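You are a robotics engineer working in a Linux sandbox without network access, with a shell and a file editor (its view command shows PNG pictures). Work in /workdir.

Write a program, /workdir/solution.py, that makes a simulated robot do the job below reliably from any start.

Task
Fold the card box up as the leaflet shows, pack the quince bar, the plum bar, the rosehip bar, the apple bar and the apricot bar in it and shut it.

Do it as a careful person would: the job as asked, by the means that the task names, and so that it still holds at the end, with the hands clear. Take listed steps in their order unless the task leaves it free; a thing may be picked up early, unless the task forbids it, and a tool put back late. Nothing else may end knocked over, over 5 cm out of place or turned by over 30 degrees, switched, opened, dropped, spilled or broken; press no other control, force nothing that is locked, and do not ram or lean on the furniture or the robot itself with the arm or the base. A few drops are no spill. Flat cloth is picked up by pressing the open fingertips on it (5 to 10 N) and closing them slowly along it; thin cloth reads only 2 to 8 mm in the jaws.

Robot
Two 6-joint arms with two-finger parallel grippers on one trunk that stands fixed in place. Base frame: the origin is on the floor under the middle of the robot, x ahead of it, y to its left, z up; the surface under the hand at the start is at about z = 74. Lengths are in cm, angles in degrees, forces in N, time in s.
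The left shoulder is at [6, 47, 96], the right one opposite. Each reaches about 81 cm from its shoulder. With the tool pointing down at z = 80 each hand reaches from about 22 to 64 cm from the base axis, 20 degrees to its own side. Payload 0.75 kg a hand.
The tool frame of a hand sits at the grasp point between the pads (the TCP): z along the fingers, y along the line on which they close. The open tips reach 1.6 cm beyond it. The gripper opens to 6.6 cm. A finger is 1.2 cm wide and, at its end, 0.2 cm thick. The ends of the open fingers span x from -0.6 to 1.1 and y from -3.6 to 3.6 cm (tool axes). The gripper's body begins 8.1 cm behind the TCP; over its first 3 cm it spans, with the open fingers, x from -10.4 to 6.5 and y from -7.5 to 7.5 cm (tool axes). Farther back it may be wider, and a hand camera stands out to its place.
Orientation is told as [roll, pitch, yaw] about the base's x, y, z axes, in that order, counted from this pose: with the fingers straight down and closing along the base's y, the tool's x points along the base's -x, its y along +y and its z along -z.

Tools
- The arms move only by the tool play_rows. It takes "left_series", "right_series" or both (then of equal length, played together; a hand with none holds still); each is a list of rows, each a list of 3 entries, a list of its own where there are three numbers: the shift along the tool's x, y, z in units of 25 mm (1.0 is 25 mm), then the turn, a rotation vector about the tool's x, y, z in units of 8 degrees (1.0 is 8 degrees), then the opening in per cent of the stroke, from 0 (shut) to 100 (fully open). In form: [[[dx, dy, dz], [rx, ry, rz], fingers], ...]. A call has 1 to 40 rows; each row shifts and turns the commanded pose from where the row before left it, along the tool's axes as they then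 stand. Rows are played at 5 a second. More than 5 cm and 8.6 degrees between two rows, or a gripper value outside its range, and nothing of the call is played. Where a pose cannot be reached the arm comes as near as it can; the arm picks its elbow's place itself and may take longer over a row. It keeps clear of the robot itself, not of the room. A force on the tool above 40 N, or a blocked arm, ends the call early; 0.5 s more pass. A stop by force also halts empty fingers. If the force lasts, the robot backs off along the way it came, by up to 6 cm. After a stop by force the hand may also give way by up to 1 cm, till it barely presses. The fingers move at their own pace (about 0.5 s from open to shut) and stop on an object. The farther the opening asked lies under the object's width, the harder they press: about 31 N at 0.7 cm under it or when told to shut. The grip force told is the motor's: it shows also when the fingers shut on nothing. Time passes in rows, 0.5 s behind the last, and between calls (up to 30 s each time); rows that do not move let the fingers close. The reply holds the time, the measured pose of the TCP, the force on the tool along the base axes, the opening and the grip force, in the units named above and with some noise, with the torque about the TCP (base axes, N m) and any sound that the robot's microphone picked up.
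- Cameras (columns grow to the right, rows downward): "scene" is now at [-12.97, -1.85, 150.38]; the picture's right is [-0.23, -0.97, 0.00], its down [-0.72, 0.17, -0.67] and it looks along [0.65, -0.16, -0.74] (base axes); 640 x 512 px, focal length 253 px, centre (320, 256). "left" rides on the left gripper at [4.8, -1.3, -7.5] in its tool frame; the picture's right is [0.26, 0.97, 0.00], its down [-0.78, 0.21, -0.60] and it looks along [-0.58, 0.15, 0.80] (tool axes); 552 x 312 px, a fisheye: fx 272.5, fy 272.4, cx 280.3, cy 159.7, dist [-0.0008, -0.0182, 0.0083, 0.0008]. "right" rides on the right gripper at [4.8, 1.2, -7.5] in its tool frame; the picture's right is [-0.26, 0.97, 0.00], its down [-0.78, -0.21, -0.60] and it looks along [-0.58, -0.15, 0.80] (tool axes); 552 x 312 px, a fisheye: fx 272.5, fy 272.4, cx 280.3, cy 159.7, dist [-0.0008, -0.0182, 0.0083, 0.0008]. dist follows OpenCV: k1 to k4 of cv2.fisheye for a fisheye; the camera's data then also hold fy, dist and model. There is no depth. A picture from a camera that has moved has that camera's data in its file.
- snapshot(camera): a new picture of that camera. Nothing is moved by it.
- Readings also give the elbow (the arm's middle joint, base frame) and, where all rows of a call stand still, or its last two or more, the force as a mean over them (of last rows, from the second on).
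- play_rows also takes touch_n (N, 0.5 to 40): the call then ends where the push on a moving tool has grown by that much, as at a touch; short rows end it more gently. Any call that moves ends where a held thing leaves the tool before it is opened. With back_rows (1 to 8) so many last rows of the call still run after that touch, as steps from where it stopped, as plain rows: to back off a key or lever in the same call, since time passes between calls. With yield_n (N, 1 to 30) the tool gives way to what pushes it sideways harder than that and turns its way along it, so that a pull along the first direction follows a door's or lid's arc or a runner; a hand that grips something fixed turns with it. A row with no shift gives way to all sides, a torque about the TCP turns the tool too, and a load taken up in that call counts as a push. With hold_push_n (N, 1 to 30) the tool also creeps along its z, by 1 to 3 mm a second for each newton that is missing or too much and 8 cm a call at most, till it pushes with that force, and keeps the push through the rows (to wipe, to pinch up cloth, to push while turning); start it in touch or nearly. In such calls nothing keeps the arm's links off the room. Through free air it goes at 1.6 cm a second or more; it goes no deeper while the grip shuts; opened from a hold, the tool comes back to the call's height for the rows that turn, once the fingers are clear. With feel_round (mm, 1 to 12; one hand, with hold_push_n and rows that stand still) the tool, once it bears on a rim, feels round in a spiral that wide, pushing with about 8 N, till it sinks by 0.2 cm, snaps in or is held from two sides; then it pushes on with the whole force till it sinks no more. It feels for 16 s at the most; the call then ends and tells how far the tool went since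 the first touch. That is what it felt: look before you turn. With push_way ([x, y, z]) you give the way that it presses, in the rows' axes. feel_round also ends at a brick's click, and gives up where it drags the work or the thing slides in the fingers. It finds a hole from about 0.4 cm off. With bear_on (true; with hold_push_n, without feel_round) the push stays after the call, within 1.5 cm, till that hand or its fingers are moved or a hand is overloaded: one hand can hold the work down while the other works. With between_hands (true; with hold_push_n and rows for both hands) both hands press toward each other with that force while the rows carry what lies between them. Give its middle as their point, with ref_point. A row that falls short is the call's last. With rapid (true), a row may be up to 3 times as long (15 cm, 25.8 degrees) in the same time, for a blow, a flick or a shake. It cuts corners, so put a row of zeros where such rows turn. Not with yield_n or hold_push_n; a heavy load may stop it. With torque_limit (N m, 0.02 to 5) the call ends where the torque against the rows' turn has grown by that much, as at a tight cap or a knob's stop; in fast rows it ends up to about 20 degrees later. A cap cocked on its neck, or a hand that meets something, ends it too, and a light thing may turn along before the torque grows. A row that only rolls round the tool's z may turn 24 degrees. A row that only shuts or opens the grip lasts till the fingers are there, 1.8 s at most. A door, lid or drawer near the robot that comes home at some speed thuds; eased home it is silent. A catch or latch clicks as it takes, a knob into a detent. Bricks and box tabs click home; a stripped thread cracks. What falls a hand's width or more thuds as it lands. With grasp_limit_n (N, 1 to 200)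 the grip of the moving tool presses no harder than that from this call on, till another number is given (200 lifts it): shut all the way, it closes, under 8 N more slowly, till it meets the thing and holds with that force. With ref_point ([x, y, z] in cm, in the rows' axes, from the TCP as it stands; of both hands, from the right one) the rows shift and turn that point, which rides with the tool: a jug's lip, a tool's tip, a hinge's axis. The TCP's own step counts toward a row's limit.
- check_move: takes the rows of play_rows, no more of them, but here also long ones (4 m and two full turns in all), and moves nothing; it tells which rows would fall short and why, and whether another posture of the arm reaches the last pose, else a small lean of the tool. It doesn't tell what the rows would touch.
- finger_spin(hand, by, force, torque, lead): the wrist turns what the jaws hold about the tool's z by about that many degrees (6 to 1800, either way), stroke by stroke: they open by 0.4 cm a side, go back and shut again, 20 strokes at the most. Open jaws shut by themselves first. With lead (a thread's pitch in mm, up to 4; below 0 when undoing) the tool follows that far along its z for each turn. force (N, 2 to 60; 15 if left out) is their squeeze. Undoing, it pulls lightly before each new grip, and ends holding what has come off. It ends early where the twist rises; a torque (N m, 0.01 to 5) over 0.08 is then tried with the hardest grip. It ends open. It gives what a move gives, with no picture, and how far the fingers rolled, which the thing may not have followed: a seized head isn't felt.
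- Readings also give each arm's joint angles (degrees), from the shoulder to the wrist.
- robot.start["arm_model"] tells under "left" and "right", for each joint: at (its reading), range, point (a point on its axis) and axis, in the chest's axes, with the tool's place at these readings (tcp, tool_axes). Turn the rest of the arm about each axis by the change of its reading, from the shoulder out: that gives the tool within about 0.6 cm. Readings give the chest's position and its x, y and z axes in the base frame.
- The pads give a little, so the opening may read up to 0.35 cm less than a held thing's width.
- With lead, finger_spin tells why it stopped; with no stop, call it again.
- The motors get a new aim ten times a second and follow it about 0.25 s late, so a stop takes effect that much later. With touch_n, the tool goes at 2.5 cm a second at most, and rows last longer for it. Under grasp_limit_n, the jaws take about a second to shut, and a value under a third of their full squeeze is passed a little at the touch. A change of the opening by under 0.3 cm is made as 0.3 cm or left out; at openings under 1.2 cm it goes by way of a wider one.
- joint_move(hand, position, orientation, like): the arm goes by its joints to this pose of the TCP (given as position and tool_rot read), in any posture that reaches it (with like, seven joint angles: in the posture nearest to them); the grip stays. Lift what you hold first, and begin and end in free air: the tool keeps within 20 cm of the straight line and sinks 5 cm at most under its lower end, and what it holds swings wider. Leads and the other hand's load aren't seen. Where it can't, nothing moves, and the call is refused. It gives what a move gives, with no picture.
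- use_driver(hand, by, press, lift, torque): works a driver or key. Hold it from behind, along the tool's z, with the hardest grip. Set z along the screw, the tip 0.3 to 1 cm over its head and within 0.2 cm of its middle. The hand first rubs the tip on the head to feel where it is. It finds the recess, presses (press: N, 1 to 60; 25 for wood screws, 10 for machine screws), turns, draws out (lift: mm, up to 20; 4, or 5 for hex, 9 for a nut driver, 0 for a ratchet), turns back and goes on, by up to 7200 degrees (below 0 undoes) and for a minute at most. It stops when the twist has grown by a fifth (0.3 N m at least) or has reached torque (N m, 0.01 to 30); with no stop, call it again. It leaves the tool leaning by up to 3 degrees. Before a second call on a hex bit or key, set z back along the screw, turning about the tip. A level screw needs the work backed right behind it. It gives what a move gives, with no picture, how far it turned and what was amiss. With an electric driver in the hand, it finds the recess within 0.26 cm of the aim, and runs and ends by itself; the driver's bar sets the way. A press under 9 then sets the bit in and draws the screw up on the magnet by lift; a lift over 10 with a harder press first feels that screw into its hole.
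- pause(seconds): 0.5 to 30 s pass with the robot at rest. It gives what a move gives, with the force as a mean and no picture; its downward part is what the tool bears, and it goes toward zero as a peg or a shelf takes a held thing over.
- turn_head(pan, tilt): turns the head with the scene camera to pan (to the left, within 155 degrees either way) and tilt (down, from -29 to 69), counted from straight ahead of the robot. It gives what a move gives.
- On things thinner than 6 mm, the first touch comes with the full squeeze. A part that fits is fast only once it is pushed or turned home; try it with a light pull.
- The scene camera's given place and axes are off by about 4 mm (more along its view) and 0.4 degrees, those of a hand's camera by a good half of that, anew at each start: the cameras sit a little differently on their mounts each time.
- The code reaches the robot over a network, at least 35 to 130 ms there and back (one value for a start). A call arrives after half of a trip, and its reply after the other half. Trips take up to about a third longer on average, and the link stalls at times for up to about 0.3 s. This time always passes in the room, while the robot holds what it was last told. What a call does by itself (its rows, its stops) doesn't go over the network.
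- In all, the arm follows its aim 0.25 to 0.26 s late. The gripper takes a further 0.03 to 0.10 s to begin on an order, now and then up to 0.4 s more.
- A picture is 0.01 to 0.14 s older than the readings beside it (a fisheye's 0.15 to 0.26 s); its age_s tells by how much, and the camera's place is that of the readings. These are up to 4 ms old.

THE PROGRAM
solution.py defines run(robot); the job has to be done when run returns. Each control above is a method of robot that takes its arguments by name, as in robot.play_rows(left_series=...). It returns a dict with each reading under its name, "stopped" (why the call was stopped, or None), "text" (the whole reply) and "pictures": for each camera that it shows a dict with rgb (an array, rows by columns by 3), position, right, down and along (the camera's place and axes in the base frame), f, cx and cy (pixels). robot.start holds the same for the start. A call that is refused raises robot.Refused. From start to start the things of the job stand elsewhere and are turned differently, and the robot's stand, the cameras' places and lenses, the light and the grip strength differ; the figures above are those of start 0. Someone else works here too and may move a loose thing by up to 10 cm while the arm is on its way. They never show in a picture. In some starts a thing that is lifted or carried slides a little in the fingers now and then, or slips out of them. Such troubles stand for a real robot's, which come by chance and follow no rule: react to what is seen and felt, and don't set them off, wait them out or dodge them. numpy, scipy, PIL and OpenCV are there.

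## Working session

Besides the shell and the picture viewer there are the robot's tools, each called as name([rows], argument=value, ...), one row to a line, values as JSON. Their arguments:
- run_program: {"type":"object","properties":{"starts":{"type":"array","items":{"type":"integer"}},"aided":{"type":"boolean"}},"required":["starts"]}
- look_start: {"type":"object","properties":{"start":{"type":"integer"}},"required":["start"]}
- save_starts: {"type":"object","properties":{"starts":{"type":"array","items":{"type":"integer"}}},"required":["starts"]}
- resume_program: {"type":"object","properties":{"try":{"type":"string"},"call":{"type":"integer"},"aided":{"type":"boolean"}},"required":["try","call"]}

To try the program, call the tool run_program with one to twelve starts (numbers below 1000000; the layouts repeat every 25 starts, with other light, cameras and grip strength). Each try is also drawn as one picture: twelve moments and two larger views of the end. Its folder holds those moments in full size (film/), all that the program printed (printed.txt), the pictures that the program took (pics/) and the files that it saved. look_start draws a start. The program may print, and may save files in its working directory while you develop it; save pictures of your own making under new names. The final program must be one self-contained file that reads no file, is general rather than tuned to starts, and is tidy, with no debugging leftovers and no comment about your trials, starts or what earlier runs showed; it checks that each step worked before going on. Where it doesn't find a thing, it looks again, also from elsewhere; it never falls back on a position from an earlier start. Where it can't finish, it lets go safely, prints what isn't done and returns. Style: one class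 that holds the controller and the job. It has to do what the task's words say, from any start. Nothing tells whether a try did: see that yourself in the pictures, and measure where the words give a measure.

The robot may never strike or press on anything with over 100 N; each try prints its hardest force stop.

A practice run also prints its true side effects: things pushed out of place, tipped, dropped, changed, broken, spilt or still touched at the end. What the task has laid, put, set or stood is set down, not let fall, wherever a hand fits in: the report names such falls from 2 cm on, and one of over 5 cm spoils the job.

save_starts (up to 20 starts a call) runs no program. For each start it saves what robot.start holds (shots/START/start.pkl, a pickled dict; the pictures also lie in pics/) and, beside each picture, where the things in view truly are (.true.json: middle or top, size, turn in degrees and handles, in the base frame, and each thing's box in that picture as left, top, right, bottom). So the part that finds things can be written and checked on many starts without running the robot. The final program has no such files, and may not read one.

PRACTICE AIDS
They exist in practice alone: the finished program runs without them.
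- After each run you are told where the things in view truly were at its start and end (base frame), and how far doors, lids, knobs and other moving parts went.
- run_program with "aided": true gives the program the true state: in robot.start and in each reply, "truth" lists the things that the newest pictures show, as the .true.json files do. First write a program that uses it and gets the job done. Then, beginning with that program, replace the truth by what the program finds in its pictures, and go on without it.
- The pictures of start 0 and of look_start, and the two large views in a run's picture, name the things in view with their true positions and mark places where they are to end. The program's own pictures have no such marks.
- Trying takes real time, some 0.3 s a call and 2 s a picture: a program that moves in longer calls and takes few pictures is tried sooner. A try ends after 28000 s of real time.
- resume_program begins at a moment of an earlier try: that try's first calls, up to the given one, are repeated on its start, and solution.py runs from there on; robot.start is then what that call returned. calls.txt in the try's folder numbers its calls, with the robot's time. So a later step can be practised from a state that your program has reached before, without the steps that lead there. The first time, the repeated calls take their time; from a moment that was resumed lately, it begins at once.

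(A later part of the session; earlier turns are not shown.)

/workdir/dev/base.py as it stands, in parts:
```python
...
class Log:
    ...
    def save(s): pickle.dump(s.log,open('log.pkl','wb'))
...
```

run_program(starts=[447,405,407,412,417,421])

```text
start 447: the program ran to its end; ended at 1054 s after 536 calls; force stops 0; side effects: none; picture: runs/087_start447/film.png
truly, at the start (base frame, cm): card box middle [35.5, -32.3, 74.1], turned -167.0 degrees; quince bar middle [28.3, 12.5, 74.9], turned -140.0 degrees; card box inside top [35.5, -32.5, 74.3], turned -167.0 degrees; plum bar middle [50.6, -7.3, 74.9], turned -82.0 degrees; rosehip bar middle [38.3, -3.8, 74.9], turned -166.0 degrees; apple bar middle [38.0, 11.4, 74.9], turned 152.0 degrees; apricot bar middle [51.3, 9.3, 74.9], turned -53.0 degrees; card box front wall middle [32.8, -20.9, 74.1], turned to -0.0 degrees (shut 90.0, open 0.0); card box wall top middle [32.2, -18.6, 74.1], turned to 0.0 degrees (shut 90.0, open 0.0); card box inner wall middle [31.7, -16.3, 74.1], turned to 0.0 degrees (shut 90.0, open 0.0); card box left front ear middle [43.7, -18.2, 74.1], turned to 0.0 degrees (shut 90.0, open 0.0); card box left side middle [46.4, -29.8, 74.1], turned to 0.0 degrees (shut 90.0, open 0.0); card box right front ear middle [21.9, -23.3, 74.1], turned to 0.0 degrees (shut 90.0, open 0.0); card box right side middle [24.5, -34.9, 74.1], turned to 0.0 degrees (shut 90.0, open 0.0); card box back wall middle [38.1, -43.7, 74.1], turned to -0.0 degrees (shut 90.0, open 0.0); card box left back ear middle [49.0, -41.1, 74.1], turned to 0.0 degrees (shut 90.0, open 0.0)
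truly, at the end (base frame, cm): card box inside top [35.8, -7.1, 74.3], turned 174.0 degrees; plum bar middle [35.2, -7.9, 75.2], turned 174.0 degrees; card box back wall middle [34.8, -16.5, 76.2], turned to 90.5 degrees (shut 90.0, open 0.0); iron ring weight middle [27.0, 68.2, 75.3], turned -90.0 degrees; card box lid middle [35.8, -7.4, 77.9], turned to 91.7 degrees (shut 90.0, open 0.0); card box wall top middle [36.8, 2.4, 78.3], turned to 80.4 degrees (shut 90.0, open 0.0); card box right lid wing middle [27.1, -6.3, 76.3], turned to 87.3 degrees (shut 90.0, open 0.0); card box left side middle [44.9, -7.8, 76.2], turned to 89.2 degrees (shut 90.0, open 0.0); card box right side middle [26.7, -6.0, 76.2], turned to 89.3 degrees (shut 90.0, open 0.0); card box inner wall middle [36.7, 2.0, 76.4], turned to 98.4 degrees (shut 90.0, open 0.0); wooden follower middle [36.0, 74.5, 77.7], turned -90.0 degrees
truly, parts that move: card box front wall turns from 90 (shut) to 0 (open) degrees: -0 at the start, -13 to 91 on the way, 89.4 at the end; card box wall top turns from 90 (shut) to 0 (open) degrees: 0 at the start, 0 to 97.1 on the way, 80.4 at the end; card box inner wall turns from 90 (shut) to 0 (open) degrees: 0 at the start, 0 to 109.4 on the way, 98.4 at the end; card box left front ear turns from 90 (shut) to 0 (open) degrees: 0 at the start, -17.8 to 151.6 on the way, 89.5 at the end; card box left side turns from 90 (shut) to 0 (open) degrees: 0 at the start, 0 to 143.9 on the way, 89.2 at the end; card box right front ear turns from 90 (shut) to 0 (open) degrees: 0 at the start, -27.8 to 151.4 on the way, 89.5 at the end; card box right side turns from 90 (shut) to 0 (open) degrees: 0 at the start, 0 to 147.9 on the way, 89.3 at the end; card box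 back wall turns from 90 (shut) to 0 (open) degrees: -0 at the start, -0.7 to 90.6 on the way, 90.5 at the end
The box is folded, packed and shut.

start 405: the program ran to its end; ended at 939 s after 483 calls; force stops 0; side effects: none; picture: runs/087_start405/film.png
truly, at the start (base frame, cm): card box middle [39.1, -24.3, 74.1], turned 176.0 degrees; quince bar middle [43.0, 21.5, 74.9], turned -117.0 degrees; card box inside top [39.1, -24.5, 74.3], turned 176.0 degrees; plum bar middle [30.8, 13.5, 74.9], turned -130.0 degrees; rosehip bar middle [59.9, 16.2, 74.9], turned 42.0 degrees; apple bar middle [36.8, 4.3, 74.9], turned -169.0 degrees; apricot bar middle [54.4, -1.0, 74.9], turned -164.0 degrees; card box front wall middle [40.0, -12.6, 74.1], turned to -0.0 degrees (shut 90.0, open 0.0); card box wall top middle [40.2, -10.2, 74.1], turned to 0.0 degrees (shut 90.0, open 0.0); card box left side middle [50.3, -25.2, 74.1], turned to 0.0 degrees (shut 90.0, open 0.0); card box inner wall middle [40.4, -7.9, 74.1], turned to 0.0 degrees (shut 90.0, open 0.0); card box left front ear middle [51.2, -13.3, 74.1], turned to 0.0 degrees (shut 90.0, open 0.0); card box right side middle [28.0, -23.5, 74.1], turned to 0.0 degrees (shut 90.0, open 0.0); card box right front ear middle [28.9, -11.6, 74.1], turned to 0.0 degrees (shut 90.0, open 0.0); card box back wall middle [38.2, -36.0, 74.1], turned to -0.0 degrees (shut 90.0, open 0.0); card box left back ear middle [49.4, -36.8, 74.1], turned to 0.0 degrees (shut 90.0, open 0.0)
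truly, at the end (base frame, cm): card box middle [35.8, -8.0, 74.1], turned 173.0 degrees; quince bar middle [35.7, -9.0, 75.2], turned -7.0 degrees; card box inside top [35.8, -8.1, 74.3], turned 173.0 degrees; apple bar middle [31.2, -3.2, 75.2], turned 176.0 degrees; card box back wall middle [34.7, -17.6, 76.2], turned to 90.5 degrees (shut 90.0, open 0.0); card box lid middle [35.8, -8.4, 77.9], turned to 91.8 degrees (shut 90.0, open 0.0); card box wall top middle [36.9, 1.3, 78.3], turned to 80.9 degrees (shut 90.0, open 0.0); card box right lid wing middle [27.1, -7.2, 76.3], turned to 87.3 degrees (shut 90.0, open 0.0); card box left lid wing middle [44.5, -9.3, 76.3], turned to 87.3 degrees (shut 90.0, open 0.0); card box right side middle [26.7, -6.9, 76.2], turned to 89.3 degrees (shut 90.0, open 0.0); card box left side middle [44.9, -9.1, 76.2], turned to 89.3 degrees (shut 90.0, open 0.0); card box front wall middle [36.9, 1.6, 76.2], turned to 89.4 degrees (shut 90.0, open 0.0); card box inner wall middle [36.9, 0.9, 76.3], turned to 97.9 degrees (shut 90.0, open 0.0)
truly, parts that move: card box front wall turns from 90 (shut) to 0 (open) degrees: -0 at the start, -16.1 to 90.8 on the way, 89.4 at the end; card box wall top turns from 90 (shut) to 0 (open) degrees: 0 at the start, 0 to 97.8 on the way, 80.9 at the end; card box left side turns from 90 (shut) to 0 (open) degrees: 0 at the start, 0 to 145.1 on the way, 89.3 at the end; card box inner wall turns from 90 (shut) to 0 (open) degrees: 0 at the start, 0 to 109.4 on the way, 97.9 at the end; card box left front ear turns from 90 (shut) to 0 (open) degrees: 0 at the start, -21.2 to 150.6 on the way, 89.5 at the end; card box right side turns from 90 (shut) to 0 (open) degrees: 0 at the start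, 0 to 149.5 on the way, 89.3 at the end; card box right front ear turns from 90 (shut) to 0 (open) degrees: 0 at the start, -33.4 to 152.3 on the way, 89.5 at the end; card box back wall turns from 90 (shut) to 0 (open) degrees: -0 at the start, -1.2 to 90.6 on the way, 90.5 at the end
The box is folded, packed and shut.

start 407: the program ran to its end; ended at 976 s after 495 calls; force stops 0; side effects: none; picture: runs/087_start407/film.png
truly, at the start (base frame, cm): card box middle [48.0, -18.2, 74.1], turned 177.0 degrees; quince bar middle [55.9, 10.0, 74.9], turned -148.0 degrees; card box inside top [48.0, -18.4, 74.3], turned 177.0 degrees; plum bar middle [29.5, 11.7, 74.9], turned -55.0 degrees; rosehip bar middle [47.0, 6.0, 74.9], turned 63.0 degrees; apple bar middle [40.8, 20.0, 74.9], turned 21.0 degrees; apricot bar middle [30.3, 2.8, 74.9], turned 6.0 degrees; card box back wall middle [47.4, -29.9, 74.1], turned to -0.0 degrees (shut 90.0, open 0.0); card box right back ear middle [36.2, -29.2, 74.1], turned to 0.0 degrees (shut 90.0, open 0.0); card box right side middle [36.8, -17.6, 74.1], turned to 0.0 degrees (shut 90.0, open 0.0); card box left back ear middle [58.6, -30.5, 74.1], turned to 0.0 degrees (shut 90.0, open 0.0); card box left side middle [59.2, -18.8, 74.1], turned to 0.0 degrees (shut 90.0, open 0.0); card box lid middle [46.8, -41.1, 74.1], turned to 0.0 degrees (shut 90.0, open 0.0); card box right lid wing middle [36.5, -40.8, 74.1], turned to 0.0 degrees (shut 90.0, open 0.0); card box front wall middle [48.7, -6.5, 74.1], turned to -0.0 degrees (shut 90.0, open 0.0); card box right front ear middle [37.5, -5.7, 74.1], turned to 0.0 degrees (shut 90.0, open 0.0)
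truly, at the end (base frame, cm): card box inside top [34.9, -8.2, 74.3], turned 175.0 degrees; apricot bar middle [34.8, -8.9, 75.2], turned 175.0 degrees; card box back wall middle [34.2, -17.7, 76.2], turned to 90.2 degrees (shut 90.0, open 0.0); card box lid middle [34.9, -8.6, 78.0], turned to 91.6 degrees (shut 90.0, open 0.0); card box right lid wing middle [26.2, -7.6, 76.4], turned to 87.3 degrees (shut 90.0, open 0.0); card box wall top middle [35.7, 1.2, 78.3], turned to 80.2 degrees (shut 90.0, open 0.0); card box right side middle [25.8, -7.3, 76.2], turned to 89.1 degrees (shut 90.0, open 0.0); card box left lid wing middle [43.7, -9.0, 76.4], turned to 87.3 degrees (shut 90.0, open 0.0); iron ring weight middle [32.0, 73.2, 75.3], turned -90.0 degrees; card box left side middle [44.1, -8.8, 76.2], turned to 89.1 degrees (shut 90.0, open 0.0); card box front wall middle [35.7, 1.6, 76.2], turned to 89.4 degrees (shut 90.0, open 0.0); card box inner wall middle [35.6, 0.9, 76.4], turned to 98.6 degrees (shut 90.0, open 0.0)
truly, parts that move: card box back wall turns from 90 (shut) to 0 (open) degrees: -0 at the start, -1.2 to 90.6 on the way, 90.2 at the end; card box right back ear turns from 90 (shut) to 0 (open) degrees: 0 at the start, -26.6 to 152.5 on the way, 89.6 at the end; card box right side turns from 90 (shut) to 0 (open) degrees: 0 at the start, 0 to 147 on the way, 89.1 at the end; card box left back ear turns from 90 (shut) to 0 (open) degrees: 0 at the start, -16.8 to 151.7 on the way, 89.6 at the end; card box left side turns from 90 (shut) to 0 (open) degrees: 0 at the start, 0 to 141.9 on the way, 89.1 at the end; card box lid turns from 90 (shut) to 0 (open) degrees: 0 at the start, -1.6 to 91.6 on the way, 91.6 at the end; card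 box right lid wing turns from 90 (shut) to 0 (open) degrees: 0 at the start, 0 to 125 on the way, 87.3 at the end; card box front wall turns from 90 (shut) to 0 (open) degrees: -0 at the start, -14.3 to 91.3 on the way, 89.4 at the end
The box is folded, packed and shut.

start 412: the program ran to its end; ended at 1056 s after 520 calls; force stops 0; side effects: none; picture: runs/087_start412/film.png
truly, at the start (base frame, cm): card box middle [39.7, -26.3, 74.1], turned 177.0 degrees; quince bar middle [41.6, 6.9, 74.9], turned 124.0 degrees; card box inside top [39.7, -26.4, 74.3], turned 177.0 degrees; plum bar middle [30.3, 1.8, 74.9], turned -51.0 degrees; rosehip bar middle [51.8, 19.4, 74.9], turned -15.0 degrees; apple bar middle [49.8, 7.8, 74.9], turned -4.0 degrees; apricot bar middle [52.3, -2.6, 74.9], turned -104.0 degrees; card box back wall middle [39.1, -38.0, 74.1], turned to -0.0 degrees (shut 90.0, open 0.0); card box right side middle [28.5, -25.7, 74.1], turned to 0.0 degrees (shut 90.0, open 0.0); card box left side middle [50.9, -26.9, 74.1], turned to 0.0 degrees (shut 90.0, open 0.0); card box front wall middle [40.3, -14.5, 74.1], turned to -0.0 degrees (shut 90.0, open 0.0); card box right back ear middle [27.9, -37.3, 74.1], turned to 0.0 degrees (shut 90.0, open 0.0); card box wall top middle [40.5, -12.2, 74.1], turned to 0.0 degrees (shut 90.0, open 0.0); card box left back ear middle [50.2, -38.5, 74.1], turned to 0.0 degrees (shut 90.0, open 0.0); card box right front ear middle [29.2, -13.8, 74.1], turned to 0.0 degrees (shut 90.0, open 0.0); card box left front ear middle [51.5, -15.0, 74.1], turned to 0.0 degrees (shut 90.0, open 0.0)
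truly, at the end (base frame, cm): card box middle [34.8, -6.4, 74.1], turned 173.0 degrees; card box inside top [34.8, -6.5, 74.3], turned 173.0 degrees; plum bar middle [34.8, -6.6, 75.2], turned 172.0 degrees; rosehip bar middle [30.1, -1.5, 75.2], turned -5.0 degrees; card box back wall middle [33.7, -15.9, 76.2], turned to 90.5 degrees (shut 90.0, open 0.0); card box lid middle [34.8, -6.8, 77.9], turned to 91.8 degrees (shut 90.0, open 0.0); leaflet middle [70.5, -42.5, 87.3], turned -106.0 degrees; card box wall top middle [36.0, 2.9, 78.3], turned to 80.9 degrees (shut 90.0, open 0.0); iron ring weight middle [32.0, 73.2, 75.3], turned -90.0 degrees; card box left lid wing middle [43.5, -7.7, 76.3], turned to 87.3 degrees (shut 90.0, open 0.0); card box left side middle [44.0, -7.5, 76.2], turned to 89.3 degrees (shut 90.0, open 0.0); card box right lid wing middle [26.1, -5.6, 76.3], turned to 87.3 degrees (shut 90.0, open 0.0); card box front wall middle [36.0, 3.3, 76.2], turned to 89.4 degrees (shut 90.0, open 0.0); card box right side middle [25.7, -5.3, 76.2], turned to 89.3 degrees (shut 90.0, open 0.0); card box inner wall middle [35.9, 2.6, 76.3], turned to 98.0 degrees (shut 90.0, open 0.0)
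truly, parts that move: card box back wall turns from 90 (shut) to 0 (open) degrees: -0 at the start, -1 to 90.6 on the way, 90.5 at the end; card box right side turns from 90 (shut) to 0 (open) degrees: 0 at the start, 0 to 145.5 on the way, 89.3 at the end; card box left side turns from 90 (shut) to 0 (open) degrees: 0 at the start, 0 to 143 on the way, 89.3 at the end; card box front wall turns from 90 (shut) to 0 (open) degrees: -0 at the start, -14.2 to 90.9 on the way, 89.4 at the end; card box right back ear turns from 90 (shut) to 0 (open) degrees: 0 at the start, -26.7 to 152.5 on the way, 89.9 at the end; card box wall top turns from 90 (shut) to 0 (open) degrees: 0 at the start, 0 to 97.3 on the way, 80.9 at the end; card box left back ear turns from 90 (shut) to 0 (open) degrees: 0 at the start, -19.9 to 151.2 on the way, 89.9 at the end; card box right front ear turns from 90 (shut) to 0 (open) degrees: 0 at the start, -26.8 to 151.3 on the way, 89.5 at the end
The box is folded, packed and shut.

start 417: the program ran to its end; ended at 947 s after 476 calls; force stops 0; side effects: none; picture: runs/087_start417/film.png
truly, at the start (base frame, cm): card box middle [39.1, -7.8, 74.1], turned -157.0 degrees; quince bar middle [28.5, 38.4, 74.9], turned 13.0 degrees; card box inside top [39.2, -8.0, 74.3], turned -157.0 degrees; plum bar middle [28.1, 20.6, 74.9], turned 16.0 degrees; rosehip bar middle [50.7, 30.2, 74.9], turned 154.0 degrees; apple bar middle [39.4, 19.3, 74.9], turned 113.0 degrees; apricot bar middle [51.6, 16.4, 74.9], turned 176.0 degrees; card box right front ear middle [24.2, -1.1, 74.1], turned to 0.0 degrees (shut 90.0, open 0.0); card box front wall middle [34.6, 3.0, 74.1], turned to -0.0 degrees (shut 90.0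, open 0.0); card box wall top middle [33.7, 5.2, 74.1], turned to 0.0 degrees (shut 90.0, open 0.0); card box inner wall middle [32.8, 7.4, 74.1], turned to 0.0 degrees (shut 90.0, open 0.0); card box right side middle [28.8, -12.1, 74.1], turned to 0.0 degrees (shut 90.0, open 0.0); card box left front ear middle [44.9, 7.4, 74.1], turned to 0.0 degrees (shut 90.0, open 0.0); card box left side middle [49.5, -3.5, 74.1], turned to 0.0 degrees (shut 90.0, open 0.0); card box right back ear middle [33.2, -22.9, 74.1], turned to 0.0 degrees (shut 90.0, open 0.0); card box back wall middle [43.6, -18.7, 74.1], turned to -0.0 degrees (shut 90.0, open 0.0)
truly, at the end (base frame, cm): card box middle [35.4, -7.0, 74.1], turned 175.0 degrees; quince bar middle [41.4, -4.1, 75.2], turned 166.0 degrees; card box inside top [35.4, -7.2, 74.3], turned 175.0 degrees; plum bar middle [35.2, -7.7, 75.2], turned 173.0 degrees; apple bar middle [29.6, -11.7, 75.2], turned 179.0 degrees; apricot bar middle [40.5, -12.9, 75.2], turned 171.0 degrees; card box back wall middle [34.5, -16.6, 76.2], turned to 90.4 degrees (shut 90.0, open 0.0); card box left back ear middle [41.3, -16.9, 76.2], turned to 89.8 degrees (shut 90.0, open 0.0); card box lid middle [35.3, -7.5, 77.9], turned to 91.8 degrees (shut 90.0, open 0.0); card box wall top middle [36.2, 2.3, 78.3], turned to 80.2 degrees (shut 90.0, open 0.0); card box right lid wing middle [26.6, -6.5, 76.3], turned to 87.3 degrees (shut 90.0, open 0.0); card box left lid wing middle [44.1, -8.1, 76.3], turned to 87.3 degrees (shut 90.0, open 0.0); card box right side middle [26.2, -6.2, 76.2], turned to 89.2 degrees (shut 90.0, open 0.0); card box left side middle [44.5, -7.9, 76.2], turned to 89.2 degrees (shut 90.0, open 0.0);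 card box front wall middle [36.3, 2.6, 76.2], turned to 89.4 degrees (shut 90.0, open 0.0); card box inner wall middle [36.2, 1.9, 76.4], turned to 98.7 degrees (shut 90.0, open 0.0)
truly, parts that move: card box right front ear turns from 90 (shut) to 0 (open) degrees: 0 at the start, -23.3 to 150.6 on the way, 89.5 at the end; card box front wall turns from 90 (shut) to 0 (open) degrees: -0 at the start, -11 to 91.1 on the way, 89.4 at the end; card box wall top turns from 90 (shut) to 0 (open) degrees: 0 at the start, 0 to 97.8 on the way, 80.2 at the end; card box inner wall turns from 90 (shut) to 0 (open) degrees: 0 at the start, 0 to 110.9 on the way, 98.7 at the end; card box right side turns from 90 (shut) to 0 (open) degrees: 0 at the start, 0 to 146 on the way, 89.2 at the end; card box left front ear turns from 90 (shut) to 0 (open) degrees: 0 at the start, -17.7 to 151.8 on the way, 89.5 at the end; card box left side turns from 90 (shut) to 0 (open) degrees: 0 at the start, 0 to 143.7 on the way, 89.2 at the end; card box right back ear turns from 90 (shut) to 0 (open) degrees: 0 at the start, -23.6 to 152.2 on the way, 89.8 at the end
Trouble with the step 'pack the bars': a bar slipped from the fingers.
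The box is folded, packed and shut.

start 421: the program ran to its end; ended at 992 s after 509 calls; force stops 0; side effects: none; picture: runs/087_start421/film.png
truly, at the start (base frame, cm): card box middle [34.4, -29.2, 74.1], turned 177.0 degrees; quince bar middle [44.0, 4.7, 74.9], turned -88.0 degrees; card box inside top [34.4, -29.3, 74.3], turned 177.0 degrees; plum bar middle [47.9, 18.7, 74.9], turned 41.0 degrees; rosehip bar middle [58.5, 10.3, 74.9], turned 101.0 degrees; apple bar middle [32.4, 7.6, 74.9], turned -46.0 degrees; apricot bar middle [52.7, 2.4, 74.9], turned -154.0 degrees; card box left side middle [45.6, -29.8, 74.1], turned to 0.0 degrees (shut 90.0, open 0.0); card box left front ear middle [46.3, -17.9, 74.1], turned to 0.0 degrees (shut 90.0, open 0.0); card box front wall middle [35.1, -17.5, 74.1], turned to -0.0 degrees (shut 90.0, open 0.0); card box wall top middle [35.2, -15.1, 74.1], turned to 0.0 degrees (shut 90.0, open 0.0); card box inner wall middle [35.3, -12.7, 74.1], turned to 0.0 degrees (shut 90.0, open 0.0); card box left back ear middle [45.0, -41.4, 74.1], turned to 0.0 degrees (shut 90.0, open 0.0); card box back wall middle [33.8, -40.9, 74.1], turned to -0.0 degrees (shut 90.0, open 0.0); card box right side middle [23.2, -28.6, 74.1], turned to 0.0 degrees (shut 90.0, open 0.0); card box right front ear middle [23.9, -16.7, 74.1], turned to 0.0 degrees (shut 90.0, open 0.0)
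truly, at the end (base frame, cm): card box middle [37.0, -6.0, 74.1], turned 175.0 degrees; quince bar middle [37.2, -6.5, 75.2], turned 174.0 degrees; card box inside top [37.0, -6.2, 74.3], turned 175.0 degrees; plum bar middle [31.5, -10.4, 75.2], turned -6.0 degrees; rosehip bar middle [42.3, -11.7, 75.2], turned 174.0 degrees; card box back wall middle [36.1, -15.6, 76.2], turned to 90.5 degrees (shut 90.0, open 0.0); card box right back ear middle [29.3, -14.7, 76.2], turned to 89.8 degrees (shut 90.0, open 0.0); card box left back ear middle [43.0, -15.9, 76.2], turned to 89.8 degrees (shut 90.0, open 0.0); card box lid middle [36.9, -6.5, 77.9], turned to 91.7 degrees (shut 90.0, open 0.0); leaflet middle [71.9, -38.9, 87.3], turned -83.0 degrees; iron ring weight middle [32.0, 73.2, 75.3], turned -90.0 degrees; card box wall top middle [37.8, 3.3, 78.3], turned to 80.7 degrees (shut 90.0, open 0.0); card box right lid wing middle [28.2, -5.5, 76.3], turned to 87.3 degrees (shut 90.0, open 0.0); card box left lid wing middle [45.7, -7.0, 76.3], turned to 87.3 degrees (shut 90.0, open 0.0); card box right side middle [27.8, -5.2, 76.2], turned to 89.2 degrees (shut 90.0, open 0.0); card box front wall middle [37.8, 3.6, 76.2], turned to 89.4 degrees (shut 90.0, open 0.0)
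truly, parts that move: card box left side turns from 90 (shut) to 0 (open) degrees: 0 at the start, 0 to 144.6 on the way, 89.2 at the end; card box left front ear turns from 90 (shut) to 0 (open) degrees: 0 at the start, -18.5 to 151.9 on the way, 89.5 at the end; card box front wall turns from 90 (shut) to 0 (open) degrees: -0 at the start, -17.1 to 90.9 on the way, 89.4 at the end; card box wall top turns from 90 (shut) to 0 (open) degrees: 0 at the start, 0 to 97.4 on the way, 80.7 at the end; card box inner wall turns from 90 (shut) to 0 (open) degrees: 0 at the start, 0 to 107.3 on the way, 98.2 at the end; card box left back ear turns from 90 (shut) to 0 (open) degrees: 0 at the start, -18.7 to 151.8 on the way, 89.8 at the end; card box back wall turns from 90 (shut) to 0 (open) degrees: -0 at the start, -1.6 to 90.6 on the way, 90.5 at the end; card box right side turns from 90 (shut) to 0 (open) degrees: 0 at the start, 0 to 149.8 on the way, 89.2 at the end
Trouble with the step 'clear the work area': a bar slipped from the fingers.
The box is folded, packed and shut.
```

```bash
cd /workdir; cmp solution.py /tmp/solution_087.py && echo same; cat > dev/ends.py <<'E'
"""ends.py OUT RUN...: the box before the lid is shut and at the end"""
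import sys,glob,json,numpy as np
from PIL import Image,ImageDraw
runs=[d for r in sys.argv[2:] for d in sorted(glob.glob(f'/workdir/runs/{r}*'))]; W,H=300,250
sheet=Image.new('RGB',(W*6,H*((len(runs)+2)//3)))
for i,d in enumerate(runs):
    ps=sorted(glob.glob(d+'/pics/*_scene.png'))
    for j,p in enumerate((ps[-5],ps[-1])):
        im=Image.open(p).convert('RGB').crop((225,160,345,260)).resize((W,H),Image.LANCZOS); ImageDraw.Draw(im).text((3,3),d.split('start')[-1]+' '+p[-13:-10],fill='red'); sheet.paste(im,((i%3*2+j)*W,i//3*H))
sheet.save(sys.argv[1])
E
python3 dev/ends.py /tmp/ends.png 087
```

```text
same
```

View /tmp/ends.png

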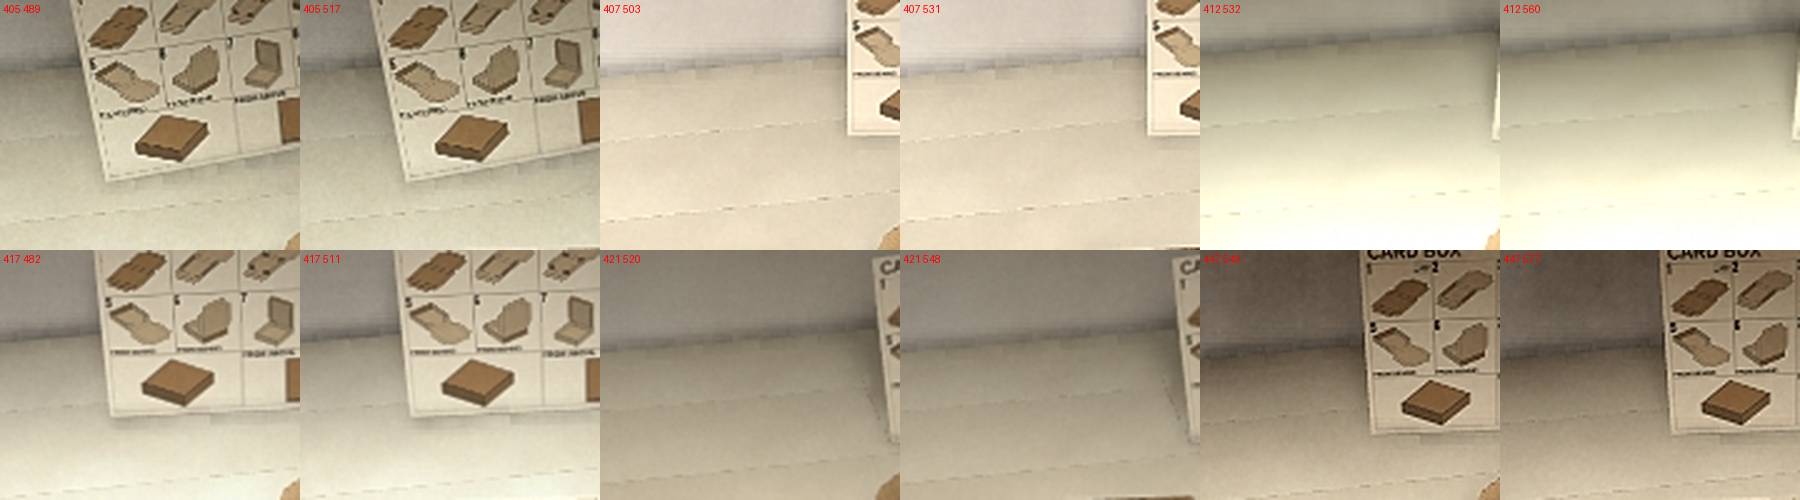

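```bash
cd /workdir; sed -i 's/crop((225,160,345,260))/crop((235,235,379,355))/' dev/ends.py; python3 dev/ends.py /tmp/ends.png 087
```

```text
(no output)
```

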